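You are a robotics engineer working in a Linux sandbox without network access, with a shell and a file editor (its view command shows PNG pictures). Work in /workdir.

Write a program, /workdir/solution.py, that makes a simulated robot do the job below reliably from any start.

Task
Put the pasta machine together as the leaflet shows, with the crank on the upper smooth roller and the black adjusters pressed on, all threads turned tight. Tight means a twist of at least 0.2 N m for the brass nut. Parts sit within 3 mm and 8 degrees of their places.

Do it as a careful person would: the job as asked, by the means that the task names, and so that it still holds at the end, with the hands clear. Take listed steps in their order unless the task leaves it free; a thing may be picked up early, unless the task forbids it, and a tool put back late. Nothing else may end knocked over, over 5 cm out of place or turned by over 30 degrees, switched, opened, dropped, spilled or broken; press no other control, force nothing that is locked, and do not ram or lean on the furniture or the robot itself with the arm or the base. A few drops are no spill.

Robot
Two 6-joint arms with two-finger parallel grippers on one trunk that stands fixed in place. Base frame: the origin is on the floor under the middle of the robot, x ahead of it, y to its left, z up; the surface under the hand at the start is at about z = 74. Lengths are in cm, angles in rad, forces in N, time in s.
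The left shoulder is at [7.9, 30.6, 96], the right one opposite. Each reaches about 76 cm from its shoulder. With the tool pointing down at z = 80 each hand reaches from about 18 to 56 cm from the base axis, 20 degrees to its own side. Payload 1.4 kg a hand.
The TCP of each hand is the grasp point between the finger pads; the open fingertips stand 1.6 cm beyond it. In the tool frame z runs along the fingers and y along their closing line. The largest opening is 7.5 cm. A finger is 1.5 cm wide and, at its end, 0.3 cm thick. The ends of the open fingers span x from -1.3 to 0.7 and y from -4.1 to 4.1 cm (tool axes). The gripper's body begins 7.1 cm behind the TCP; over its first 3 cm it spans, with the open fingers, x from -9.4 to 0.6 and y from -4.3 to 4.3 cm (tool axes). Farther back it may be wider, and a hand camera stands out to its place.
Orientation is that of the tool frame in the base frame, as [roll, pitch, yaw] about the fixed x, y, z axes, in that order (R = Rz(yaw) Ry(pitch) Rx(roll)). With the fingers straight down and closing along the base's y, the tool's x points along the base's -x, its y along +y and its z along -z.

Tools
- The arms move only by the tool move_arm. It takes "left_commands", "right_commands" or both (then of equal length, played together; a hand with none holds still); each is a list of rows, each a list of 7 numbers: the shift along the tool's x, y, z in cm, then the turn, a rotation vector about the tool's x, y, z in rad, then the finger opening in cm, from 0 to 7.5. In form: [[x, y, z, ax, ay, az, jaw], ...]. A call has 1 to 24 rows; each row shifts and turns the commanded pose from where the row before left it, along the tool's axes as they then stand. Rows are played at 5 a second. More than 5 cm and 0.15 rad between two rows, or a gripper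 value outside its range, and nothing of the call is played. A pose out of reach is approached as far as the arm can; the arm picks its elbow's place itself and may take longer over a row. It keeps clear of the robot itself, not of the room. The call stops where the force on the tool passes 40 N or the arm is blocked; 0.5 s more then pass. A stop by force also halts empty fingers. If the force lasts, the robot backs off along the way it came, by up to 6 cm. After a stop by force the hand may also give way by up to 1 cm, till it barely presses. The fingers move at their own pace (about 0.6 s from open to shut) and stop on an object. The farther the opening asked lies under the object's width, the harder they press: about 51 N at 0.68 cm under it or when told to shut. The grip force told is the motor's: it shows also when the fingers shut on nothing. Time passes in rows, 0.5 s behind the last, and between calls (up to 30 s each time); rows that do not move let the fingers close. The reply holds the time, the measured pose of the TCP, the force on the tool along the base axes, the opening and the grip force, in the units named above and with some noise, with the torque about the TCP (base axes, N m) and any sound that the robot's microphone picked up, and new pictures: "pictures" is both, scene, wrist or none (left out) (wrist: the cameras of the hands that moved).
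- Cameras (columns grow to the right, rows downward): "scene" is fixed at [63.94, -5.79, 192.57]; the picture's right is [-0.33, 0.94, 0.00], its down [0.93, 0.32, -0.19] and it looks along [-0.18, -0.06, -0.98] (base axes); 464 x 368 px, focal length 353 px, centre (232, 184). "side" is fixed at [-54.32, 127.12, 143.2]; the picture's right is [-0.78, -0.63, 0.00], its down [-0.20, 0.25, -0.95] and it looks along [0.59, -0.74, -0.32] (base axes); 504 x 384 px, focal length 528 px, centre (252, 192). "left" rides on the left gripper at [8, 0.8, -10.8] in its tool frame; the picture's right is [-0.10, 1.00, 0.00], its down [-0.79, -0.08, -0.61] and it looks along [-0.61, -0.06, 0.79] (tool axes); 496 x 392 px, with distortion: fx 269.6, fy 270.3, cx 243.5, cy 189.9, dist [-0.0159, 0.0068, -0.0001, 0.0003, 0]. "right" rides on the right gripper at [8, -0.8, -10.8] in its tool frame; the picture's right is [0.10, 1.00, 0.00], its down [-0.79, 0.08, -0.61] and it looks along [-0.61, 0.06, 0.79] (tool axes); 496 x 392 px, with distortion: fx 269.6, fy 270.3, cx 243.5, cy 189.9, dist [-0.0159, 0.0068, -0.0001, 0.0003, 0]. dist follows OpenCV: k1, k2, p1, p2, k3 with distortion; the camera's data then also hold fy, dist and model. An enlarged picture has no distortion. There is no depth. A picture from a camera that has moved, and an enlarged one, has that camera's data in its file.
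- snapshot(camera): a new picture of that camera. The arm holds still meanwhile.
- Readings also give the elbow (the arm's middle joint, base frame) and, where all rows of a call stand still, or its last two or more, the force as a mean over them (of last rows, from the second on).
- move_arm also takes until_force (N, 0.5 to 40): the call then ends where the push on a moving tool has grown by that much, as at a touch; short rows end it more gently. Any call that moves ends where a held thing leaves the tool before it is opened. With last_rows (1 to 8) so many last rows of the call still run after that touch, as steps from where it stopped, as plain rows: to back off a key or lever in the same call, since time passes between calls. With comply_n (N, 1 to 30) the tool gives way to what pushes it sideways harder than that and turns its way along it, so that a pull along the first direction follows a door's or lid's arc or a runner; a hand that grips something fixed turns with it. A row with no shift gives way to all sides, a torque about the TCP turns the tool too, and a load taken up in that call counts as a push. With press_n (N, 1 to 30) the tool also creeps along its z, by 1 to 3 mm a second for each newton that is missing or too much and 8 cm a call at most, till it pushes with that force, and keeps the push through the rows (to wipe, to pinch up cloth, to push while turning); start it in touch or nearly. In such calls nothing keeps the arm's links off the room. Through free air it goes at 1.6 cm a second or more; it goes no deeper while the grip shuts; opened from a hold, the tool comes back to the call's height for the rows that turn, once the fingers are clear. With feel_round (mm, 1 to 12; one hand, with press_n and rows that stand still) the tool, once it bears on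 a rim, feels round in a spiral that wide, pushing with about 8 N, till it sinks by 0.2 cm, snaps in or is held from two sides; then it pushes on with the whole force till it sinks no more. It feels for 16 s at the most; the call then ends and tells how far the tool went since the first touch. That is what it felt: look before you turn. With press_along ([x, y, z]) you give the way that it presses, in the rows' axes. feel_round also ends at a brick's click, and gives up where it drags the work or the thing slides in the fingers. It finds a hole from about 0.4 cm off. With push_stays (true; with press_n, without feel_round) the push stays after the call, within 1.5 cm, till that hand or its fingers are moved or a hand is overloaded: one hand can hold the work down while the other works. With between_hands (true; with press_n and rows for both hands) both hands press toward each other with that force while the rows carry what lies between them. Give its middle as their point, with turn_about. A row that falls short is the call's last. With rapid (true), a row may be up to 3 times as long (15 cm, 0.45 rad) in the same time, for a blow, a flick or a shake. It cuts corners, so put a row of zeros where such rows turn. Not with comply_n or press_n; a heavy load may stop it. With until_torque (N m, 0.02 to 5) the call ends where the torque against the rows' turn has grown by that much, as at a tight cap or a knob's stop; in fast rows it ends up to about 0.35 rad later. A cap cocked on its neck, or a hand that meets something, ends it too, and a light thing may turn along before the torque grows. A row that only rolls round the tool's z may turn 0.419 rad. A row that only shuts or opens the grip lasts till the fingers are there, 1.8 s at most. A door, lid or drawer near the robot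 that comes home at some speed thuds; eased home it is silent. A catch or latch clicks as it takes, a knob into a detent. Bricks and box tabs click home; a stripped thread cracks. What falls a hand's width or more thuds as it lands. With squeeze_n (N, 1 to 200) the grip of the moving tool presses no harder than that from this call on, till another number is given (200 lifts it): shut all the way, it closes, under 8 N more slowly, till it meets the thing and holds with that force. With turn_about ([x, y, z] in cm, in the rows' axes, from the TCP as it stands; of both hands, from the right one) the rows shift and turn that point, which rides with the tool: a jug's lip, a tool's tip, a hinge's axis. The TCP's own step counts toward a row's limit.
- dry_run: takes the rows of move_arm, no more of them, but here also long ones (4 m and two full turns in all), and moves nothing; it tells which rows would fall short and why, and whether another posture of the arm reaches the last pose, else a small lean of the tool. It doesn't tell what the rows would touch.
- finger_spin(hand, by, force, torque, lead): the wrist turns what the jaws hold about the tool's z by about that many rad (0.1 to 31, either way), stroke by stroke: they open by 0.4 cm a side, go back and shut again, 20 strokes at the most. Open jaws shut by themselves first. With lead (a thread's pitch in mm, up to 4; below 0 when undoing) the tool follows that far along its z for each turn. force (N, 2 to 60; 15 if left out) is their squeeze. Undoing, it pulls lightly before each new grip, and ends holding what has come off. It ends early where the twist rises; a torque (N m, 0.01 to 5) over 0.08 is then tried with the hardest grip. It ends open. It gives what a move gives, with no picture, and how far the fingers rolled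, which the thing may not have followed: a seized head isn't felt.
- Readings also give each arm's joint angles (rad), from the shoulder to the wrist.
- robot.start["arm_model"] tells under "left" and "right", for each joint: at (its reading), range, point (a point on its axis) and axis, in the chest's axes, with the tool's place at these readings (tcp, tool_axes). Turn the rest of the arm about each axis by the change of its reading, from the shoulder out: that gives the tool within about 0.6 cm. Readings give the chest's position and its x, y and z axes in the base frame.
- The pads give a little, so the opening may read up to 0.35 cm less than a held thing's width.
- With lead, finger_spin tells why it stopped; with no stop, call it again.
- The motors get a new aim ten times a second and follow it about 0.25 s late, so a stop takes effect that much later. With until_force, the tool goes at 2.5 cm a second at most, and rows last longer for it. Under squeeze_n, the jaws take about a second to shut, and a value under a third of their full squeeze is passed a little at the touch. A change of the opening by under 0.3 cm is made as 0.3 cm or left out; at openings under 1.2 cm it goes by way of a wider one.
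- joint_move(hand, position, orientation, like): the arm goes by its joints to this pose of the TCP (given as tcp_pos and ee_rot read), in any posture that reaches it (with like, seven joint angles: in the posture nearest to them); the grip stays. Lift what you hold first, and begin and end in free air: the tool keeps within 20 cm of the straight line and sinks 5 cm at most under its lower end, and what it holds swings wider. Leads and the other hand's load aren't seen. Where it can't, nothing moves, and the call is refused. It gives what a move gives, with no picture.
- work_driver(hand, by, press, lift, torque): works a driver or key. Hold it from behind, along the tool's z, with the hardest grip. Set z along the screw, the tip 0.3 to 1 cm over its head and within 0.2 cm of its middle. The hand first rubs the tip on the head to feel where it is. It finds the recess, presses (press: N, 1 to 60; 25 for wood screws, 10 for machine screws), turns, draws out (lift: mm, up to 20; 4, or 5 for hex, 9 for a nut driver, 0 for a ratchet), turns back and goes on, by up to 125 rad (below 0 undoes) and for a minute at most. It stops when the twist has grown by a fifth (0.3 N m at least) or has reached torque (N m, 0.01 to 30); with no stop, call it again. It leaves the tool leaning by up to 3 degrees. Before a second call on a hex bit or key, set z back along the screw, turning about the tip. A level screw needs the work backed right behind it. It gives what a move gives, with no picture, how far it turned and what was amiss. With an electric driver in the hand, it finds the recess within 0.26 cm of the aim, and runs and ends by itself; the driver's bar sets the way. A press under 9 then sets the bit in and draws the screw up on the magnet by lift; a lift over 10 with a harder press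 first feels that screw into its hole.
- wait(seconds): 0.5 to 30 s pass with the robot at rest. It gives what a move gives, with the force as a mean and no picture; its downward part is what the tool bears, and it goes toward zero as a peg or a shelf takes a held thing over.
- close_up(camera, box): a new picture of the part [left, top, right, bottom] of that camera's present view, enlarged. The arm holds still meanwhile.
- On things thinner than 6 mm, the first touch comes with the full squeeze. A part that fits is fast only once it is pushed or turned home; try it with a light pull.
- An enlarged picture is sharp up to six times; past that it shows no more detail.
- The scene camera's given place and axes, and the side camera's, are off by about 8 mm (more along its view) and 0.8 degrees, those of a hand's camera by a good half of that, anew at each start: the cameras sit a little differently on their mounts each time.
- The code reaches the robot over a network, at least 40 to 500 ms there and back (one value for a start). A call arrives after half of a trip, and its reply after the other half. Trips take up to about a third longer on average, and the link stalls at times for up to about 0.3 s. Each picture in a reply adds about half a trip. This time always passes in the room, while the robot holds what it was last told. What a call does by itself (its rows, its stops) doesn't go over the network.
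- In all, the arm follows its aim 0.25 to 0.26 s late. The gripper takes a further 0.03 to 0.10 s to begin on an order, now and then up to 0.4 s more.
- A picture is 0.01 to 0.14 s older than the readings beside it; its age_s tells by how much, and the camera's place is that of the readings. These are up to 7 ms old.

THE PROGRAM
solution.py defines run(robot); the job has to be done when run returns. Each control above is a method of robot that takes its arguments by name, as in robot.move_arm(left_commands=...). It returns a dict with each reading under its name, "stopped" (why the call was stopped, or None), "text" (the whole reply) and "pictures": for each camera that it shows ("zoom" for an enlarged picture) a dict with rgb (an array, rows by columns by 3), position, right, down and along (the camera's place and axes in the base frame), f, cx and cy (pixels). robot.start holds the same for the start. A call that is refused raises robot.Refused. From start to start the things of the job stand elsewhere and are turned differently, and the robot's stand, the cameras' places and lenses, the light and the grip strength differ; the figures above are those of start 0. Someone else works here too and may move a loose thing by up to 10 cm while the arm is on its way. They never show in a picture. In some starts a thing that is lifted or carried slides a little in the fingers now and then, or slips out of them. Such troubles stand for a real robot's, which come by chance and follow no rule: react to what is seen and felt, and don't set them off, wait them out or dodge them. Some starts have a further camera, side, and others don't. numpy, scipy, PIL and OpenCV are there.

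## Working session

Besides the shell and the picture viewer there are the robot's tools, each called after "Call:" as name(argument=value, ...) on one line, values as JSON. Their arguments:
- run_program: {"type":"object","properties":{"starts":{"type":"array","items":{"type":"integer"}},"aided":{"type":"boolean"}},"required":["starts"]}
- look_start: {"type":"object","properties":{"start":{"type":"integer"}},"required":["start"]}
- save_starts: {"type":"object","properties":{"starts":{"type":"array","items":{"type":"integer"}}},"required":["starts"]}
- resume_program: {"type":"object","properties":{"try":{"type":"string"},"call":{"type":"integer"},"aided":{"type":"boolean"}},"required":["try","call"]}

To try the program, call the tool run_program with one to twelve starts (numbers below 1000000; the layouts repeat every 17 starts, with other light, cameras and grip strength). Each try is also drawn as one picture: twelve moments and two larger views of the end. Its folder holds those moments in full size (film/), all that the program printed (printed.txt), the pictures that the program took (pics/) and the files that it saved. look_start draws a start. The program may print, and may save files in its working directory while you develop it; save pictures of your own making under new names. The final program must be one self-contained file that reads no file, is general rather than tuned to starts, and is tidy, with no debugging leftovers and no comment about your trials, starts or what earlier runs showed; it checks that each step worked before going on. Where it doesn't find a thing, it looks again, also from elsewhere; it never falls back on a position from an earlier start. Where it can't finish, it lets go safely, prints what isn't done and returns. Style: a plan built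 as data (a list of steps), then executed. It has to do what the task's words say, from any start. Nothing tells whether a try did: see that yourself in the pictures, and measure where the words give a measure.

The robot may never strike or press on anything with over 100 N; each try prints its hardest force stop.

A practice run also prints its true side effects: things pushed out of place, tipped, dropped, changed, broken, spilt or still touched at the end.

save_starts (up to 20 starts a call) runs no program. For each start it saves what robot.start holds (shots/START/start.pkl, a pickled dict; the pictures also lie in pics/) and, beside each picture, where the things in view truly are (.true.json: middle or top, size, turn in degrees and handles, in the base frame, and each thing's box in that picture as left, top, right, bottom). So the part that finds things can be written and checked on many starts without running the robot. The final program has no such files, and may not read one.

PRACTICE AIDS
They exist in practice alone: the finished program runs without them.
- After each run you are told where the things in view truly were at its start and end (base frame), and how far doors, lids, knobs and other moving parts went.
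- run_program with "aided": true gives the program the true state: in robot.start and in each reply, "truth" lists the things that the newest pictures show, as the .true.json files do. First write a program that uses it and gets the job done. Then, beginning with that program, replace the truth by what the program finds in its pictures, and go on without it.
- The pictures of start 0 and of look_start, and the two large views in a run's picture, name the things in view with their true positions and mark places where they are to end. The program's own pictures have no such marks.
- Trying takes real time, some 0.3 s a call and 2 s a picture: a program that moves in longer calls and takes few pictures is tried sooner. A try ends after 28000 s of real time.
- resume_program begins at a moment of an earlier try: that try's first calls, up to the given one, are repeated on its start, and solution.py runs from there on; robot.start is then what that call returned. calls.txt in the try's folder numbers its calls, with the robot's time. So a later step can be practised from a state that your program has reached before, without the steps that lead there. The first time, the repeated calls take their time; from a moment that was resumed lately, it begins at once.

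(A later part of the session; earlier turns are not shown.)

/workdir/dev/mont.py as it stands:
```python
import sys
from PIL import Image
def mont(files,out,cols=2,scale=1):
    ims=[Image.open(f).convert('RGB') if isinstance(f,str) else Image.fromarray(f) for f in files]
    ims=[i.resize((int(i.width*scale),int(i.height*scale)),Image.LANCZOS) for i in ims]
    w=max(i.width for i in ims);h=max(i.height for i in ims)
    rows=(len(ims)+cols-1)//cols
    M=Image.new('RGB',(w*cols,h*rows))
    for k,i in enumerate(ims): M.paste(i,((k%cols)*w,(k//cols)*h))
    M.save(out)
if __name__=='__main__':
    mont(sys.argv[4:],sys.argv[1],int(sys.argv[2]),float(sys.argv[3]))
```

```bash
cd /workdir; cat src/d_parts* src/k_motion*; grep -n "^def \|^class " src/a_geom.py src/e_view.py src/f_find.py src/c_shape.py src/b_kin.py src/h_calib.py
```

```text
# ---------------------------------------------------------------- the parts of the kit

def base_shape(plate=1.2, ease=0.08, rod=8.3, rod_r=0.39, rod_top=13.2, gauge=1.03, ridge=1.82, half=0.24, length=6.0,
               outer=-13.2, end_y=6.16, end_a=-13.46, end_b=-9.76, label_x=4.5, label_a=-7.14, label_b=-5.34):
    """Origin on the table midway between the rods; x toward the crank, y toward the smooth rollers."""
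    s = Shape(0.3).box((-14 + ease, 10.4 - ease), (-7.5 + ease, 7.5 - ease), (ease, plate - ease), sides=False, soft=True)
    s.prism(2, [(-label_x, label_a), (label_x, label_a), (label_x, label_b), (-label_x, label_b)], plate, plate, (False, True), False)
    rails = [((outer - half, outer + half), (-length, length))]
    for side in (-1, 1):
        s.rod(2, (side * rod, 0), plate, rod_top, rod_r, (False, False)).hole(2, (side * rod, 0), rod_top, rod_r - 0.08)
        rails.append(((end_a, end_b), (side * end_y - half, side * end_y + half)))
        rails += [((side * rod + off - half, side * rod + off + half), (-length, length)) for off in (-gauge, gauge)]
    for x, y in rails:
        s.box(x, y, (plate, ridge), caps=(False, True), sides=False)
    return s.tint(STEEL, (-11.5, -6, -2, 2, 6), (-4, 0, 6.5), plate).finish()


def frame_shape(thick=0.7, wide=6.6, tall=9.6, slot=3.5, gapw=0.65, floor=3.7, pin=5.7, pin_r=0.3, pin_top=10.2, bore=0.44):
    """Origin at the middle of the lower edge; x across the plate."""
    outline = [(-wide, 0), (wide, 0), (wide, tall)]
    for y in (slot, -slot):
        outline += [(y + gapw, tall), (y + gapw, floor), (y - gapw, floor), (y - gapw, tall)]
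    s = Shape(0.2).prism(0, outline + [(-wide, tall)], -thick, thick).hole(2, (0, 0), tall, bore)
    s.block((-thick, thick), (-wide, wide), (0, floor)).block((-thick, thick), (gapw - slot, slot - gapw), (0, tall))
    for side in (-1, 1):
        s.block((-thick, thick), (side * (slot + gapw), side * wide), (0, tall))
        s.rod(2, (0, side * pin), tall, pin_top, pin_r, (False, True))
    return s.tint(RED, 0, (-5, -1.8, 1.8, 5), (3, 6, 9)).finish()


def roller_shape(ribbed, body=7.5, radius=1.25, bevel=0.2, axle=0.58, tip=11.2, gear_a=-10.08, gear_b=-9.25, gear_r=1.3):
    """Origin at the middle of the drum; x toward the plain end."""
    s = Shape(0.2).rod(0, (0, 0), -body, body, radius, bevel=bevel)
    s.rod(0, (0, 0), body, tip, axle, (False, True)).rod(0, (0, 0), gear_b, -body, axle, (False, False))
    s.rod(0, (0, 0), gear_a, gear_b, gear_r, (False, False), False).hole(0, (0, 0), gear_a, axle - 0.04, -1)
    for level, sign in ((gear_a + 0.08, -1), (gear_b, 1)):
        s.circle(0, (0, 0), level, gear_r - 0.1, (0, sign), (1, 0.5 * sign), soft=True)
    s.tint(BRASS if ribbed else STEEL, (-6, -3.6, -1.2, 1.2, 3.6, 6), (-0.4, 0.4)).tint(STEEL, (-8.3, 8.5, 10))
    return s.tint(BLACK, -9.7, (-0.7, 0, 0.7), (-0.5, 0.5)).finish()


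def block_shape(long=1.2, inner=0.73, waist=0.6, wide=0.94, tall=1.91, under=1.0, foot=0.71):
    """Origin under the middle; x across the frame that it straddles."""
    half = [(long, -wide), (long, wide), (inner, wide), (inner, waist)]
    half += [(-x, y) for x, y in half[:1:-1]]
    outline = half + [(-x, -y) for x, y in half]
    s = Shape(0.08).prism(2, outline, under, tall, (False, True), False)
    s.box((-foot, foot), (-waist, waist), (0, under), caps=(True, False)).block((-long, long), (-waist, waist), (under, tall))
    for side in (-1, 1):
        x = sorted((side * inner, side * long))
        s.box(x, (-wide, wide), (under, tall), caps=(False, False))
        s.line((side * long, -wide, under), (side * long, wide, under), side * EX, -EZ)
    return s.tint(WHITE, (-0.8, 0, 0.8), (-0.3, 0.3), 1.5).finish()


def bar_shape(wide=0.785, long=6.58, low=0.02, thick=1.18, pin=3.5, pin_r=0.33, pin_top=2.17, bore=0.43, eye=5.7, eye_r=0.35):
    """Origin under the middle hole; the adjuster's pin stands toward +y."""
    s = Shape(0.12).box((-wide, wide), (-long, long), (low, thick)).rod(2, (0, pin), thick, pin_top, pin_r, (False, True))
    for y, radius in ((-eye, eye_r), (0, bore), (eye, eye_r)):
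        s.hole(2, (0, y), thick, radius).hole(2, (0, y), 0, radius, -1)
    return s.tint(STEEL, (-0.3, 0.3), (-4.6, -3, -1.3, 1.3, 2.5, 4.6), 0.9).finish()


def nut_shape(neck=0.8, neck_r=0.8, radius=1.22, tall=1.9, bore=0.42):
    s = Shape(0.08).rod(2, (0, 0), 0, neck, neck_r, (True, False)).rod(2, (0, 0), neck, tall, radius)
    return s.hole(2, (0, 0), tall, bore).hole(2, (0, 0), 0, bore, -1).tint(BRASS, (-0.6, 0.6), (-0.6, 0.6), 1.5).finish()


def guard_shape(deep=1.6, wide=5.8, tall=9.0, wall=0.3, grip_a=-1.32, grip_b=-0.38, grip_y=2.5, top=10.8):
    """Origin under the middle; open toward +x."""
    s = Shape(0.2).prism(2, [(-deep, -wide), (deep, -wide), (deep, wide), (-deep, wide)], 0, tall, (False, True))
    s.line((-deep, -wide, 0), (-deep, wide, 0), -EX, -EX)
    s.block((-deep, wall - deep), (-wide, wide), (0, tall)).block((-deep, deep), (-wide, wide), (tall - wall, tall))
    for side in (-1, 1):
        s.block((-deep, deep), (side * (wide - wall), side * wide), (0, tall))
        s.line((-deep, side * wide, 0), (deep, side * wide, 0), side * EY, side * EY)
    return s.box((grip_a, grip_b), (-grip_y, grip_y), (tall, top)).tint(RED, -1.4, (-5, 0, 5), (2, 5)).tint(RED, (-1, 1), (-5, 0, 5), 8.8).finish()


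def adjuster_shape(stem=2.0, stem_r=0.75, radius=1.15, tall=3.4):
    """Origin at the mouth of the socket; z toward the knob."""
    s = Shape(0.08).rod(2, (0, 0), 0, stem, stem_r, (True, False)).rod(2, (0, 0), stem, tall, radius)
    return s.tint(BLACK, 0, 0, (0.4, 1.2)).tint(BLACK, (-0.5, 0.5), (-0.5, 0.5), 2.8).finish()


def crank_shape(hub=3.2, hub_r=0.95, bore=0.65, seam=2.1, arm=2.7, arm_w=0.6, throw=5.5, over=6.25, grip_r=1.0, end=8.0):
    """Origin at the mouth of the socket; x along the axle, the arm toward -z."""
    s = Shape(0.12).rod(0, (0, 0), 0, hub, hub_r).hole(0, (0, 0), 0, bore, -1).circle(0, (0, 0), seam, hub_r, (1, 0))
    s.box((arm, hub), (-arm_w, arm_w), (-over, -0.8))
    s.tint(STEEL, (0.6, 1.6, 2.6)).tint(STEEL, 2.95, 0, (-2, -4)).tint(WOOD, (4, 5.5, 7), 0, -throw)
    return s.rod(0, (0, -throw), hub, end, grip_r, bevel=0.2).finish()


def roller_rack_shape(inner=7.7, outer=9.05, long=11.25, floor=0.6, wall=2.0, lug=3.0):
    s = Shape(0.3).block((-inner, inner), (-long, long), (0, floor))
    for side in (-1, 1):
        x = sorted((side * inner, side * outer))
        s.box(x, (-long, long), (0, wall), sides=False, soft=True).line((-inner, side * long, floor), (inner, side * long, floor), EZ, side * EY)
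        for y in (-9.75, -3.25, 3.25, 9.75):
            s.block(x, (y - 1.4, y - 0.65), (wall, lug)).block(x, (y + 0.65, y + 1.4), (wall, lug))
    return s.tint(WOOD, (-8.4, -4, 4, 8.4), (-6.5, 0, 6.5), 1).finish()


def frame_rack_shape(wide=6.5, long=6.25, floor=0.8, rib=1.6):
    s = Shape(0.3).box((-wide, wide), (-long, long), (0, floor), sides=False, soft=True)
    for x in (-4.55, -2.45, 2.45, 4.55):
        s.block((x - 0.25, x + 0.25), (-long, long), (floor, rib))
    return s.tint(WOOD, (-5.7, -1, 1, 5.7), (-5, 0, 5), floor).finish()


def bar_rack_shape(wide=5.0, inner=3.6, outer=4.8, tall=1.2, web=0.8, web_top=0.6):
    s = Shape(0.2).box((-web, web), (-inner, inner), (0, web_top), caps=(False, True), sides=False)
    s.box((-wide, wide), (-outer, -inner), (0, tall)).box((-wide, wide), (inner, outer), (0, tall))
    return s.tint(WOOD, (-4, -2, 0, 2, 4), (-4.2, 4.2), 1).tint(WOOD, 0, (-2, 0, 2), 0.5).finish()
# ---------------------------------------------------------------- moving about without touching anything

def clearance(world, arm, tools, opening, solids, carried=None):
    """For each tool pose the least distance from arm, hand and carried points to table, things and the other arm."""
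    tools = np.reshape(tools, (-1, 4, 4))
    centres, radii = arm.balls(tools, opening)
    if carried is not None:
        centres = np.concatenate([centres, carried @ tools[:, :3, :3].transpose(0, 2, 1) + tools[:, None, :3, 3]], 1)
        radii = np.concatenate([radii, np.full(len(carried), 0.3)])
    room = np.minimum(centres[..., 2] - world.level, SIDE_LIMIT - np.abs(centres[..., 1])) - radii
    small = radii < 2
    for chosen, within in ((small, 4.5), (~small, 8.0)):
        points = centres[:, chosen].reshape(-1, 3)
        distance = solids.distance(points, within).reshape(len(tools), -1) - radii[chosen]
        room[:, chosen] = np.minimum(room[:, chosen], distance)
    return room.min(1)


SIDE_LIMIT = 64.0


def arm_room(world, arm, tools):
    other = world.other(arm)
    mine, radii = arm.balls(tools, arm.width)
    theirs, sizes = other.balls(other.tool, other.width)
    a, b = radii > 1.1, sizes > 1.1
    apart = np.linalg.norm(mine[:, a, None] - theirs[0, b], axis=3) - radii[a, None] - sizes[b]
    return apart.min((1, 2))


def joint_path(arm, corners, pace=1.0):
    """Joint angles row by row along straight pieces, gentle at both ends."""
    dense = np.vstack([np.linspace(a, b, 12, endpoint=False) for a, b in zip(corners, corners[1:])] + [corners[-1]])
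    poses = [arm.kin.forward(q) for q in dense]
    rows = np.cumsum([0] + [max(d / 3.6, a / 0.125, 1e-9) for d, a in map(gap, poses, poses[1:])]) / pace
    ease = np.array([0.25, 0.85])
    marks = np.concatenate([ease, np.linspace(0.85, rows[-1] - 0.85, math.ceil(rows[-1] - 1.7) + 1)[1:-1], rows[-1] - ease[::-1], rows[-1:]]) \
        if rows[-1] > 2.2 else rows[-1] * np.array([0.15, 0.5, 0.85, 1])
    return np.stack([np.interp(marks, rows, column) for column in dense.T], 1)


def route(world, arm, goal, opening):
    """Corners in joint space of a way to the goal that keeps clear of everything, or None."""
    start, end = arm.q, arm.kin.solve(goal)[0][0]
    solids = world.obstacles()
    carried = apply(arm.grasp, arm.held.shape.outline) if arm.held else None
    room = lambda tools: np.minimum(clearance(world, arm, tools, opening, solids, carried), arm_room(world, arm, tools) - 2)
    ends = np.array([arm.tool, goal])
    slack = room(ends) - 0.25

    def drawn_off(q, back, height):
        T = arm.kin.forward(q) @ shift(z=-back)
        straight, margin, _ = arm.kin.solve(np.array([moved(T, (0, 0, height)), T]))
        if margin[0] > 0.03 or margin[1] < 0:
            return np.clip(straight[0], *arm.kin.limits.T)
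        return straight[1] - np.eye(6)[1] * height / max(30.0, np.linalg.norm(T[:2, 3] - arm.kin.root[:2]))

    def is_clear(a, b):
        count = 2 + int(np.abs(b - a) @ (50, 50, 40, 25, 20, 10) / 2.0)
        tools = np.array([arm.kin.forward(q) for q in np.linspace(a, b, min(count, 45))])
        away = np.linalg.norm(tools[:, None, :3, 3] - ends[:, :3, 3], axis=2)
        return (room(tools) >= np.minimum(2.0, (slack + 0.08 * away).min(1))).all()

    def ways_out(q):
        """Lists of corners that lead from an end of the way into open air, each with its length."""
        ways = []
        for back in (0, 3, 7):
            way = [q, drawn_off(q, back, 0)][:1 + bool(back)]
            if len(way) == 1 or is_clear(*way):
                ways.append((1.5 * back, way))
                for height in (4, 8, 13, 19, 26):
                    way = way + [drawn_off(q, back, height)]
                    if not is_clear(*way[-2:]):
                        break
                    ways.append((1.5 * back + height, way))
        return ways

    if is_clear(start, end):
        return [start, end]
    pairs = sorted(itertools.product(ways_out(start), ways_out(end)), key=lambda pair: pair[0][0] + pair[1][0])
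    for (_, out), (_, back) in pairs[1:25] + pairs[25::5]:
        if is_clear(out[-1], back[-1]):
            return out + back[::-1]
    middle = arm.kin.solve(tool_pose(arm.kin.root + (26, 0, 8), 0, 0.3))[0][0]
    halves = []
    for q in (start, end):
        via = np.concatenate([q[:1], middle[1:]])
        halves.append(next((way + [via] for _, way in sorted(ways_out(q), key=lambda item: item[0]) if is_clear(way[-1], via)), None))
    return halves[0] + halves[1][::-1] if all(halves) and is_clear(halves[0][-1], halves[1][-1]) else None


def travel(world, arm, goal, opening=None, rest=1):
    """Takes the hand to a pose through free air; the other arm makes way if it has to."""
    opening = arm.jaw if opening is None else opening
    wide = arm.width if arm.held else max(opening, arm.width)
    corners = route(world, arm, goal, wide)
    if corners is None and not is_parked(world.other(arm)):
        park(world, world.other(arm))
        corners = route(world, arm, goal, wide)
    if corners is None:
        raise Trouble(f"the {arm.hand} arm finds no free way")
    arm.jaw = float(min(opening, WIDEST))
    if not arm.follow(joint_path(arm, corners), rest=rest):
        raise Trouble(f"the {arm.hand} arm was stopped on its way")
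    if arm.adrift:
        arm.anchor()


def parking_poses(arm):
    """Poses with the hand drawn in high beside its shoulder."""
    outward = -arm.kin.side
    return [tool_pose(arm.kin.root + (radius * math.cos(a), outward * radius * math.sin(a), 4), outward * a, 0.1)
            for a, radius in ((0.2, 18), (0.7, 18), (-0.5, 18), (-1.0, 16), (-1.45, 15))]


def is_parked(arm):
    return gap(arm.tool, parking_poses(arm)[0])[0] < 3


def park(world, arm):
    if not is_parked(arm):
        corners = route(world, arm, parking_poses(arm)[0], arm.width)
        if corners is None or not arm.follow(joint_path(arm, corners)):
            raise Trouble(f"the {arm.hand} arm cannot draw back")


def clear_the_view(world, choice=0):
    """Parks both arms where they hide least of the table from the scene camera."""
    view = world.expected_view()
    area = world.work_area(view) & ~world.work_area(view, 22)
    for arm in world.arms.values():
        poses = parking_poses(arm)
        hidden = [(world.arm_mask(view, [(arm, T)]) & area).sum() + 30 * k for k, T in enumerate(poses)]
        travel(world, arm, poses[np.argsort(hidden)[choice % len(poses)]])


def viewing_poses(world, arm, target, count, near=20, far=36):
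    """Random tool poses, well clear of everything, from which the hand's camera sees the target."""
    random = np.random.default_rng(count + len(world.things))
    sight, tools = arm.mount[:3, :3] @ unit((0, -0.3, 1)), []
    towards = math.atan2(*(target - arm.kin.root)[1::-1])
    for _ in range(count):
        R = tool_pose((0, 0, 0), towards + random.uniform(-1.7, 1.7), random.uniform(-0.7, 0.9), random.uniform(-0.7, 0.7))[:3, :3]
        if (R @ sight)[2] < -0.5:
            tools.append(pose(target - random.uniform(near, far) * R @ sight - R @ arm.mount[:3, 3], R))
    tools = np.array(tools)
    q, margin, _ = arm.kin.solve(tools)
    tools = tools[(margin > 0.15) & (np.abs(q[:, 4] - QUARTER) < 1.0) & (tools[:, 2, 3] > world.level + 14)]
    return tools[np.minimum(clearance(world, arm, tools, arm.width, world.obstacles()), arm_room(world, arm, tools) - 3) > 2.9] if len(tools) else tools


def look_at_machine(world, arm):
    view = world.close_up(arm, apply(world.machine, BASE.shape.corners), 1.0 + 3 * world.calibration.doubt(arm))
    return world.sight_machine(arm, view)


def calibrate(world, arm, looks):
    """Looks at the machine from the poses that tell most about the arm's errors."""
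    calibration = world.calibration
    park(world, world.other(arm))
    tools = list(viewing_poses(world, arm, apply(world.machine, (-1.8, 0, 3)), 500))
    good = 0
    for _ in range(2 * looks):
        def worth(T):
            q = arm.kin.solve(T)[0][0]
            rows = calibration.hand_rows(arm.hand, arm.kin, q, arm.kin.holding_torque(q), T @ arm.mount)
            return np.linalg.slogdet(calibration.expect(rows) + spread(0.05, 0.1))[1] - 0.5 * np.abs(q - arm.q).max()
        if good == looks or not tools:
            break
        travel(world, arm, tools.pop(int(np.argmax([worth(T) for T in tools]))), rest=2)
        good += look_at_machine(world, arm)
    if good < looks - 1:
        raise Trouble(f"the {arm.hand} hand's camera does not make out the machine")
src/a_geom.py:13:class Trouble(Exception):
src/a_geom.py:24:def unit(v):
src/a_geom.py:29:def rot(vector):
src/a_geom.py:33:def rotvec(R):
src/a_geom.py:37:def pose(p=(0, 0, 0), R=None):
src/a_geom.py:45:def turn(axis, angle):
src/a_geom.py:49:def shift(x=0.0, y=0.0, z=0.0):
src/a_geom.py:53:def inv(T):
src/a_geom.py:57:def apply(T, points):
src/a_geom.py:61:def moved(T, by):
src/a_geom.py:65:def gap(A, B):
src/a_geom.py:71:def between(A, B, s):
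src/a_geom.py:75:def heading(T, axis=0):
src/a_geom.py:79:def wrap(angle):
src/a_geom.py:83:def tool_pose(p, yaw=0.0, pitch=0.0, roll=0.0):
src/e_view.py:3:def camera_pose(picture):
src/e_view.py:8:def nudge(T, step, centre=None):
src/e_view.py:15:def offset_of(T, reference, centre=None):
src/e_view.py:21:class View:
src/e_view.py:154:class Unknown:
src/e_view.py:176:def spread(shifts, turns, R=None):
src/e_view.py:185:class Body:
src/e_view.py:198:def edge_rows(view, camera, body, edges, reach, columns):
src/e_view.py:222:def fit(views, bodies, reaches=(8, 5, 3, 3, 2)):
src/e_view.py:271:def scatter(view, shape, T, cov, centre, others, count=6):
src/f_find.py:3:def stitch(whole, tiles):
src/f_find.py:19:def add_paints(view, level):
src/f_find.py:51:def paint_match(view, shape, T, shifts=((0, 0),), blockers=None):
src/f_find.py:63:class Sighting:
src/f_find.py:71:def reversed_pose(T, centre):
src/f_find.py:75:def locate(view, shape, T, cov, centre, others, widely=True):
src/f_find.py:86:def judge(view, kind, T, cov, others, widely=False):
src/f_find.py:99:def sweep(view, kind, rests, middle, level, reach):
src/f_find.py:126:def erase(view, placed):
src/f_find.py:134:def search(view, kind, level, others, wanted, allowed, on_table, every_rest=False):
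src/c_shape.py:7:class Shape:
src/c_shape.py:127:class Solids:
src/b_kin.py:3:class Kinematics:
src/b_kin.py:81:def read_pose(reply, hand):
src/b_kin.py:85:def read_joints(reply, hand):
src/h_calib.py:7:def skew(v):
src/h_calib.py:11:class Calibration:
```

```bash
cd /workdir; sed -n 150,293p src/e_view.py; sed -n 60,98p src/f_find.py; cat src/h_calib.py; ls /tmp/*.py; cat dev/lib.py | head -110
```

```text
        score = self.response(blur)[self.bins(normals)[:, None, None], y[:, :, None], x[:, None, :]].mean(0)
        return np.stack(np.meshgrid(steps, steps), -1).reshape(-1, 2), score.ravel()


class Unknown:
    """A pose to be estimated: its prior mean and information about a centre, and the present estimate."""

    def __init__(self, T, cov, centre=None):
        self.prior, self.T = T, T
        self.centre = T[:3, 3].copy() if centre is None else np.array(centre, float)
        self.cov = np.array(cov, float)
        self.info = np.linalg.inv(self.cov)

    @property
    def offset(self):
        return offset_of(self.T, self.prior, self.centre)

    @property
    def strain(self):
        return self.offset @ self.info @ self.offset

    @property
    def pivot(self):
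        return apply(self.T @ inv(self.prior), self.centre)


def spread(shifts, turns, R=None):
    """Covariance from standard deviations in cm and degrees along the axes R."""
    cov = np.diag(np.concatenate([np.broadcast_to(shifts, 3), np.broadcast_to(turns, 3) * DEG]) ** 2)
    if R is None:
        return cov
    axes = np.kron(np.eye(2), R[:3, :3])
    return axes @ cov @ axes.T


class Body:
    """A shape in a fit. Its pose is an Unknown (or fixed), possibly given relative to a carrier Unknown."""

    def __init__(self, shape, where, carrier=None, matched=True):
        self.shape, self.where, self.carrier, self.matched = shape, where, carrier, matched
        self.support, self.seen = 0.0, 0

    @property
    def T(self):
        own = self.where.T if isinstance(self.where, Unknown) else self.where
        return own if self.carrier is None else self.carrier.T @ own


def edge_rows(view, camera, body, edges, reach, columns):
    """Residuals (pixels), clearness and Jacobian of one body's edge points in one view."""
    T = body.T
    points = apply(T, edges[:, :3])
    pixels, normals = view.normals(points, edges[:, 3:] @ T[:3, :3].T)
    residual, clear = view.match(pixels, normals, reach)
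    local = (points - view.T[:3, 3]) @ view.T[:3, :3]
    g = normals * view.f / local[:, 2:]
    g = np.hstack([g, -(g * local[:, :2]).sum(1, keepdims=True) / local[:, 2:]]) @ view.T[:3, :3].T
    J = np.zeros((len(points), 6 * len(columns)))

    def add(unknown, gradient, at):
        if unknown in columns:
            k = 6 * columns.index(unknown)
            J[:, k:k + 6] += np.hstack([gradient, np.cross(at - unknown.pivot, gradient)])

    add(camera, -g, points)
    add(body.carrier, g, points)
    outer = np.eye(4) if body.carrier is None else body.carrier.T
    if isinstance(body.where, Unknown):
        add(body.where, g @ outer[:3, :3], apply(inv(outer), points))
    return residual, clear * view.inside(pixels, 1), J


def fit(views, bodies, reaches=(8, 5, 3, 3, 2)):
    """Moves the unknown poses till the bodies' edges lie on the pictures' edges.

    views holds (view, camera): camera is the Unknown that carries the view, or None for a known one."""
    columns = []
    for unknown in [c for _, c in views] + [b.where for b in bodies] + [b.carrier for b in bodies]:
        if isinstance(unknown, Unknown) and unknown not in columns:
            columns.append(unknown)
    mounts = [None if camera is None else inv(camera.T) @ view.T for view, camera in views]
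    prior = np.zeros((6 * len(columns),) * 2)
    for k, unknown in enumerate(columns):
        prior[6 * k:6 * k + 6, 6 * k:6 * k + 6] = unknown.info
    H, pairs = prior, []
    for turn_number, reach in enumerate(reaches):
        if turn_number % 2 == 0:
            blockers = Solids((b.shape, b.T) for b in bodies)
            pairs = [(v, c, b, v.visible(b.shape, b.T, blockers)) for v, c in views for b in bodies if b.matched]
            pairs = [p for p in pairs if len(p[3])]
        if not pairs:
            break
        rows = [edge_rows(v, c, b, e, reach, columns) for v, c, b, e in pairs]
        residual, clear, J = (np.concatenate(part) for part in zip(*rows))
        noise = np.concatenate([np.full(len(e), 1.5 + 0.06 * v.scale(apply(b.T, b.shape.centre))) for v, _, b, e in pairs])
        offsets = np.concatenate([unknown.offset for unknown in columns])
        step = np.zeros(len(offsets))
        for width in (1.0, 0.6, 0.4):
            weight = clear / (1 + ((residual - J @ step) / max(0.8, width * reach * 0.6)) ** 2) ** 2 / noise ** 2
            H = prior + J.T @ (J * weight[:, None])
            step = np.linalg.solve(H, J.T @ (weight * residual) - prior @ offsets)
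        for k, unknown in enumerate(columns):
            unknown.T = nudge(unknown.T, step[6 * k:6 * k + 6], unknown.pivot)
        for (view, camera), mount in zip(views, mounts):
            if camera is not None:
                view.T = camera.T @ mount
    cov = np.linalg.inv(H)
    for k, unknown in enumerate(columns):
        unknown.cov = cov[6 * k:6 * k + 6, 6 * k:6 * k + 6]
    for body in bodies:
        agree = []
        for view, camera, b, edges in pairs:
            if b is body:
                width = 1.0 + 0.025 * view.scale(apply(b.T, b.shape.centre))
                residual, clear, _ = edge_rows(view, camera, b, edges, math.ceil(1.5 * width), [])
                agree.append(np.minimum(1, 2 * clear) * np.exp(-0.5 * (residual / width) ** 2))
        body.seen = sum(map(len, agree))
        body.support = float(np.concatenate(agree).mean()) if agree else 0.0
    return columns, cov


def scatter(view, shape, T, cov, centre, others, count=6):
    """Unlike poses, drawn from a prior and bred by how well the edges agree with the picture; the best first."""
    edges = view.visible(shape, T, Solids([(shape, T)]), 100, -80)
    if len(edges) < 10:
        return []
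    points = apply(T, edges[:, :3])
    bins = view.bins(view.normals(points, edges[:, 3:] @ T[:3, :3].T)[1])
    nearer = [(s, P) for s, P in others if np.linalg.norm(apply(P, s.centre) - view.T[:3, 3]) < np.linalg.norm(centre - view.T[:3, 3]) - s.radius / 3]
    unseen = np.pad(view.mask(nearer)[1:-1, 1:-1], 1, constant_values=True)
    random, root = np.random.default_rng(0), np.linalg.cholesky(cov)
    draws = np.vstack([np.zeros(6), 1.2 * random.standard_normal((2500, 6))])
    for blur, stir in ((6, 0.3), (4, 0.15), (3, 0.08), (2, 0)):
        steps = draws @ root.T
        turned = (points - centre) @ Rotation.from_rotvec(steps[:, 3:]).as_matrix().transpose(0, 2, 1)
        pixels = view.project(turned + (centre + steps[:, :3])[:, None])
        x, y = np.moveaxis(np.clip(np.round(pixels), 0, view.size - 1).astype(int), 2, 0)
        score = np.where(unseen[y, x], 0.35, view.response(blur)[bins, y, x]).mean(1) - 0.003 * (draws ** 2).sum(1)
        order, kept = np.argsort(-score)[:300], []
        while len(order) and len(kept) < (24 if stir else count):
            kept.append(order[0])
            order = order[np.linalg.norm(pixels[order, ::4] - pixels[order[0], ::4], axis=2).max(1) > 2.5 * blur]
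        draws = np.repeat(draws[kept], 50, 0) + stir * random.standard_normal((50 * len(kept), 6)) * random.random((50 * len(kept), 1)) * 1.5
    return [nudge(T, steps[k], centre) for k in kept]
    return weights @ view.paints[paints[:, None], y, x] / 255 / max(weights.sum(), 0.5 * whole)


class Sighting:
    """A pose at which a picture seems to show a thing of some kind."""

    def __init__(self, kind, T, cov, score):
        self.kind, self.T, self.cov, self.score = kind, T, cov, score
        self.centre = apply(T, kind.shape.centre)


def reversed_pose(T, centre):
    return nudge(T, np.array([0, 0, 0, 0, 0, math.pi]), centre)


def locate(view, shape, T, cov, centre, others, widely=True):
    """The best fit of one shape among others that may hide it, given a prior round T."""
    hiding, bodies = [Body(s, P, matched=False) for s, P in others], []
    for start in [T] + (scatter(view, shape, T, cov, centre, others) if widely else []):
        body = Body(shape, Unknown(T, cov, centre))
        body.where.T = start
        fit([(view, None)], [body] + hiding, (9, 6, 4, 3, 2) if start is T else (5, 4, 3, 2))
        bodies.append(body)
    return max(bodies, key=lambda body: body.support - 0.003 * body.where.strain)


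def judge(view, kind, T, cov, others, widely=False):
    """Fits one thing into a view, starting at T, and rates how well edges and paint agree."""
    shape = kind.shape
    middle = apply(T, shape.centre)
    part = view.crop(middle, 1.4 * shape.radius + 1.5 + 1.5 * widely, max(14.0 + 12 * widely, 90 / shape.radius))
    near = [(s, P) for s, P in others if np.linalg.norm(apply(P, s.centre) - middle) < s.radius + shape.radius + 12]
    body = locate(part, shape, T, cov, middle, near, widely)
    paint = paint_match(part, shape, body.T, blockers=Solids(near))[0]
    shown = body.seen / max(1, len(part.visible(shape, body.T, Solids([(shape, body.T)]))))
    score = body.support * min(1.0, 0.2 + paint) * min(1.0, 0.5 + shown) - 0.002 * body.where.strain
    return Sighting(kind, body.T, body.where.cov, score)


# ---------------------------------------------------------------- what the readings get wrong

STIFFNESS = np.array([80.0, 80.0, 80.0, 12.0, 10.0, 10.0])
PLAY_TORQUE = np.array([0.25, 0.25, 0.25, 0.08, 0.08, 0.08])


def skew(v):
    return np.cross(np.eye(3), v)


class Calibration:
    """Kalman filter for the machine's pose, the cameras' mounts and each joint's offset, play and flex."""

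    SCENE, MACHINE = slice(0, 6), slice(6, 12)
    TERMS = ("offset", "mount", "play", "flex", "drift")
    DRIFT = np.array([0.8, 1.0, 1.0, 1.5, 1.5, 1.5]) * 1e-3

    def __init__(self, level):
        self.machine = shift(z=level)
        self.x = np.zeros(12 + 12 * len(self.TERMS))
        sd = np.zeros(len(self.x))
        sd[self.SCENE] = (0.8, 0.8, 1.6, DEG, DEG, DEG)
        sd[self.MACHINE] = (3, 3, 0.3, 0.05 * DEG, 0.05 * DEG, 6 * DEG)
        self.at = {(hand, term): slice(12 + 6 * (len(self.TERMS) * i + k), 18 + 6 * (len(self.TERMS) * i + k))
                   for i, hand in enumerate(HANDS) for k, term in enumerate(self.TERMS)}
        for hand in HANDS:
            sd[self.at[hand, "offset"]] = 0.025
            sd[self.at[hand, "mount"]] = (0.35, 0.35, 0.45, 0.4 * DEG, 0.4 * DEG, 0.4 * DEG)
            self.x[self.at[hand, "play"]] = np.array([2.5, 1.5, 1.0, 1.0, 2.0, 1.0]) * 1e-3
            sd[self.at[hand, "play"]] = 1.2e-3
            self.x[self.at[hand, "flex"]] = np.array([0.4, 0.7, 0.5, 3.0, 1.5, 1.5]) * 1e-3
            sd[self.at[hand, "flex"]] = np.array([0.3, 0.3, 0.3, 1.5, 1.5, 1.5]) * 1e-3
            sd[self.at[hand, "drift"]] = self.DRIFT
        self.P = np.diag(sd ** 2)
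        self.posture = dict.fromkeys(HANDS, np.zeros(6))

    @property
    def level(self):
        return self.machine[2, 3]

    def error(self, hand, torque):
        """True joint angles less the read ones."""
        term = lambda name: self.x[self.at[hand, name]]
        return term("offset") + term("drift") - term("play") * np.tanh(torque / PLAY_TORQUE) - term("flex") * torque

    def mount(self, hand, stated):
        return nudge(stated, self.x[self.at[hand, "mount"]])

    def scene(self, stated):
        return nudge(stated, self.x[self.SCENE])

    def loosen(self, sideways, degrees):
        """The machine may have moved on the table."""
        self.P[self.MACHINE, self.MACHINE] += spread((sideways, sideways, 0), (0, 0, degrees))

    def move_on(self, hand, q):
        """Errors that belong to one posture fade as the arm leaves it."""
        keep = math.exp(-np.linalg.norm(q - self.posture[hand]) / 0.8)
        at = self.at[hand, "drift"]
        self.x[at] *= keep
        self.P[at] *= keep
        self.P[:, at] *= keep
        self.P[at, at] += np.diag((1 - keep ** 2) * self.DRIFT ** 2)
        self.posture[hand] = q

    def against_machine(self, camera):
        H = np.zeros((6, len(self.x)))
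        H[:, self.MACHINE] = -np.eye(6)
        H[:3, 9:12] = skew(camera[:3, 3] - self.machine[:3, 3])
        return H

    def scene_rows(self, camera):
        """How the camera's pose against the machine depends on the state, and the noise on it."""
        H = self.against_machine(camera)
        H[:, self.SCENE] = np.eye(6)
        return H, spread(0.03, 0.01)

    def hand_rows(self, hand, kin, q, torque, camera):
        H, J = self.against_machine(camera), kin.jacobian(q, camera[:3, 3])
        H[:, self.at[hand, "offset"]] = H[:, self.at[hand, "drift"]] = J
        H[:, self.at[hand, "play"]] = -J * np.tanh(torque / PLAY_TORQUE)
        H[:, self.at[hand, "flex"]] = -J * torque
        H[:, self.at[hand, "mount"]] = np.kron(np.eye(2), kin.forward(q)[:3, :3])
        return H, J @ J.T * 0.4e-3 ** 2 + spread(0.012, 0.04)

    def expect(self, rows):
        H, noise = rows
        return H @ self.P @ H.T + noise

    def doubt(self, arm):
        """How far off, in cm, the machine may lie from where the arm's camera expects it."""
        S = self.expect(self.hand_rows(arm.hand, arm.kin, arm.q, arm.torque, arm.camera))
        A = np.hstack([-np.eye(3), skew(self.machine[:3, 3] - arm.camera[:3, 3])])
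        return math.sqrt(np.linalg.eigvalsh(A @ S @ A.T).max())

    def absorb(self, rows, camera):
        """Takes in the result of a fit whose camera started from expect(rows)."""
        S = self.expect(rows)
        K = np.linalg.solve(S, rows[0] @ self.P).T
        self.x += K @ camera.offset
        self.P -= K @ (S - camera.cov) @ K.T
        self.P = (self.P + self.P.T) / 2
        self.machine = nudge(self.machine, self.x[self.MACHINE])
        self.x[self.MACHINE] = 0
/tmp/c.py
/tmp/d.py
/tmp/e.py
/tmp/f.py
/tmp/t.py
/tmp/x.py
import glob,pickle,json,sys,os
for _f in sorted(glob.glob('/workdir/src/*.py')):
    exec(compile(open(_f).read(),_f,'exec'),globals())
np.set_printoptions(precision=3,suppress=True,linewidth=170)
from mont import mont
from PIL import Image
def start(s): return pickle.load(open(f'/workdir/shots/{s}/start.pkl','rb'))
def truth(s):
    T={}
    for f in glob.glob(f'/workdir/shots/{s%17}/pics/*.true.json'):
        for t in json.load(open(f))['things']: T[(t['name'],tuple(t['centre']))]=t
    return [T[k] for k in sorted(T)]
def loadpic(f):
    d=json.load(open(f[:-4]+'.json')); d['rgb']=np.array(Image.open(f).convert('RGB')); return d
def overlay(v,bodies,scale=2,crop=None,gain=1.0):
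    im=cv2.resize(np.clip(v.rgb*float(gain),0,255).astype(np.uint8),None,fx=scale,fy=scale,interpolation=cv2.INTER_CUBIC)
    bl=Solids((b.shape,b.T) for b in bodies)
    for b in bodies:
        if not b.matched: continue
        e=v.visible(b.shape,b.T,bl,most=3000)
        for p in (v.project(apply(b.T,e[:,:3]))+.5)*scale-.5:
            cv2.circle(im,(int(p[0]*8),int(p[1]*8)),8,(0,255,255),-1,cv2.LINE_AA,3)
    return im
def rectify(v,T,xr,yr,ppc=40,gain=1.0,grid=1):
    """plane z=0 of T; x to the right, y up"""
    xs=np.arange(xr[0],xr[1],1/ppc); ys=np.arange(yr[1],yr[0],-1/ppc)
    P=np.stack([*np.meshgrid(xs,ys),np.zeros((len(ys),len(xs)))],-1)
    im=cv2.remap(np.clip(v.rgb*float(gain),0,255).astype(np.uint8),v.project(apply(T,P)).astype(np.float32),None,cv2.INTER_CUBIC)
    o=im.copy()
    for x in np.arange(math.ceil(xr[0]),xr[1],grid):
        u=int(round((x-xr[0])*ppc)); cv2.line(o,(u,0),(u,im.shape[0]),(0,255,255),1); cv2.putText(im,'%g'%x,(u+2,12),0,.4,(255,255,0))
    for y in np.arange(math.ceil(yr[0]),yr[1],grid):
        u=int(round((yr[1]-y)*ppc)); cv2.line(o,(0,u),(im.shape[1],u),(0,255,255),1); cv2.putText(im,'%g'%y,(2,u-2),0,.4,(255,255,0))
    return cv2.addWeighted(im,.75,o,.25,0)
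def save(im,f='/tmp/a.png'): Image.fromarray(im).save(f)
import inspect
from scipy.spatial import cKDTree
pz=lambda x,y,z,a: pose((x,y,z),rot(EZ*a*DEG))
def coarse(v,bodies,reach=130,blur=5,rolls=(-4,-2,0,2,4),depths=(-1.5,0,1.5),top=5,sd=(1,3)):
    T0=v.T; c=[]; bl=Solids((b.shape,b.T) for b in bodies)
    for ro in rolls:
        for dz in depths:
            v.T=T0@pose((0,0,dz),rot(EZ*ro*DEG)); P=[];N=[]
            for b in bodies:
                e=v.visible(b.shape,b.T,bl,150); p,n=v.normals(apply(b.T,e[:,:3]),e[:,3:]@b.T[:3,:3].T); P.append(p);N.append(n)
            sh,sc=v.slide(np.vstack(P),np.vstack(N),reach,blur); k=sc.argmax(); m=np.vstack(P).mean(0)
            a,b_=unit(v.rays(m)),unit(v.rays(m+sh[k])); c.append((sc[k],nudge(v.T,np.r_[0,0,0,np.cross(b_,a)])))
    best=None
    for s,T in sorted(c,key=lambda x:-x[0])[:top]:
        v.T=T; cam=Unknown(T0,spread(*sd)); cam.T=T; fit([(v,cam)],bodies,(12,8,6,4,3,3,2)); su=np.mean([b.support for b in bodies])
        if best is None or su>best[0]: best=(su,cam)
    v.T=best[1].T; return best
def dimfit(make,items,free=None,fixed=(),iters=8,sd=0.3,init={},**kw):
    """items: (view,cam,T)"""
    th={k:p.default for k,p in inspect.signature(make).parameters.items() if isinstance(p.default,float)}; th.update(init)
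    free=[k for k in (free or th) if k not in fixed]; th0=dict(th)
    for it in range(iters):
        S=make(**th,**kw); SS=[make(**{**th,k:th[k]+1e-4},**kw) for k in free]; n=len(free); N=n+6*len(items)
        H=np.zeros((N,N)); g=np.zeros(N); H[:n,:n]=np.eye(n)/sd**2; g[:n]=-np.array([th[k]-th0[k] for k in free])/sd**2
        reach=[10,8,8,6,5,4,3,3,3,3,3,3][it]
        for i,(v,cam,T) in enumerate(items):
            b=Body(S,T); e=v.visible(S,T,Solids([(S,T)]),2000); eye=apply(inv(T),v.T[:3,3])
            r,c,J=edge_rows(v,cam,b,e,reach,[cam]); px,nr=v.normals(apply(T,e[:,:3]),e[:,3:]@T[:3,:3].T)
            A=np.zeros((len(e),N)); A[:,n+6*i:n+6*i+6]=J
            for j,S2 in enumerate(SS):
                c2=S2.contour(eye); d,ix=cKDTree(c2).query(e); A[:,j]=((v.project(apply(T,c2[ix,:3]))-px)*nr).sum(1)/1e-4*(d<1e-3)
            w=c/(1+(r/(reach*.5))**2)**2/4; H+=A.T@(A*w[:,None]); g+=A.T@(w*r); s=slice(n+6*i,n+6*i+6); H[s,s]+=cam.info; g[s]-=cam.info@cam.offset
        st=np.linalg.solve(H,g); cov=np.linalg.inv(H)
        for j,k in enumerate(free): th[k]+=st[j]
        for i,(v,cam,T) in enumerate(items): cam.T=nudge(cam.T,st[n+6*i:n+6*i+6],cam.pivot); v.T=cam.T
    print(make.__name__,', '.join('%s=%.2f(%.0f)'%(k,th[k],100*cov[j,j]**.5) for j,k in enumerate(free)))
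    return make(**th,**kw)
def true_pose(t):
    """part origin pose from a truth entry (tilt ignored)"""
    T=pz(*t['centre'],t['yaw']); n=t['name']
    if 'base' in n: return T@shift(1.8,0,-6.6)
    if 'roller' in n: return T@shift(-.55)
    return T@shift(0,0,-t['size'][2]/2)
def trace(*a): print(*a)
def record(*a): pass
def recs(d,kind=None):
    out=[]
    with open(d+'/rec.pkl','rb') as f:
        while True:
            try: out.append(pickle.load(f))
            except Exception: break
    return [r[1:] for r in out if r[0]==kind] if kind else out
def restore(robot,f):
    class U(pickle.Unpickler):
        def persistent_load(s,n): return robot if n=='ROBOT' else eval(n)
    return U(open(f,'rb')).load()
def checkpoint(*a): pass
def sview(s,paints=True):
    pic,tl=pickle.load(open(glob.glob(f'/workdir/runs/01[12]_start{s}/tiles.pkl')[0],'rb'))
    v=View(stitch(pic,[z for _,z in tl]),pickle.load(open(f'/workdir/dev/data/cam{s}.pkl','rb')))
    return add_paints(v,74) if paints else v
def snap(*a): pass
def record_view(*a): pass
def loadsnap(f):
    d=pickle.load(open(f,'rb')); v=View.__new__(View); v.rgb=cv2.imdecode(d['rgb'],1); v.f,v.c,v.size,v.T=d['f'],d['c'],d['size'],d['T']; v.stated=v.T; v.maps={}; v.paints=None
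    def sh(n):
        if isinstance(n,str): return eval(n)
        s=Shape(); s.solid_list=n; return s.finish()
    return v,[Body(sh(n),T,matched=m) for n,T,m in d['bodies']]
```

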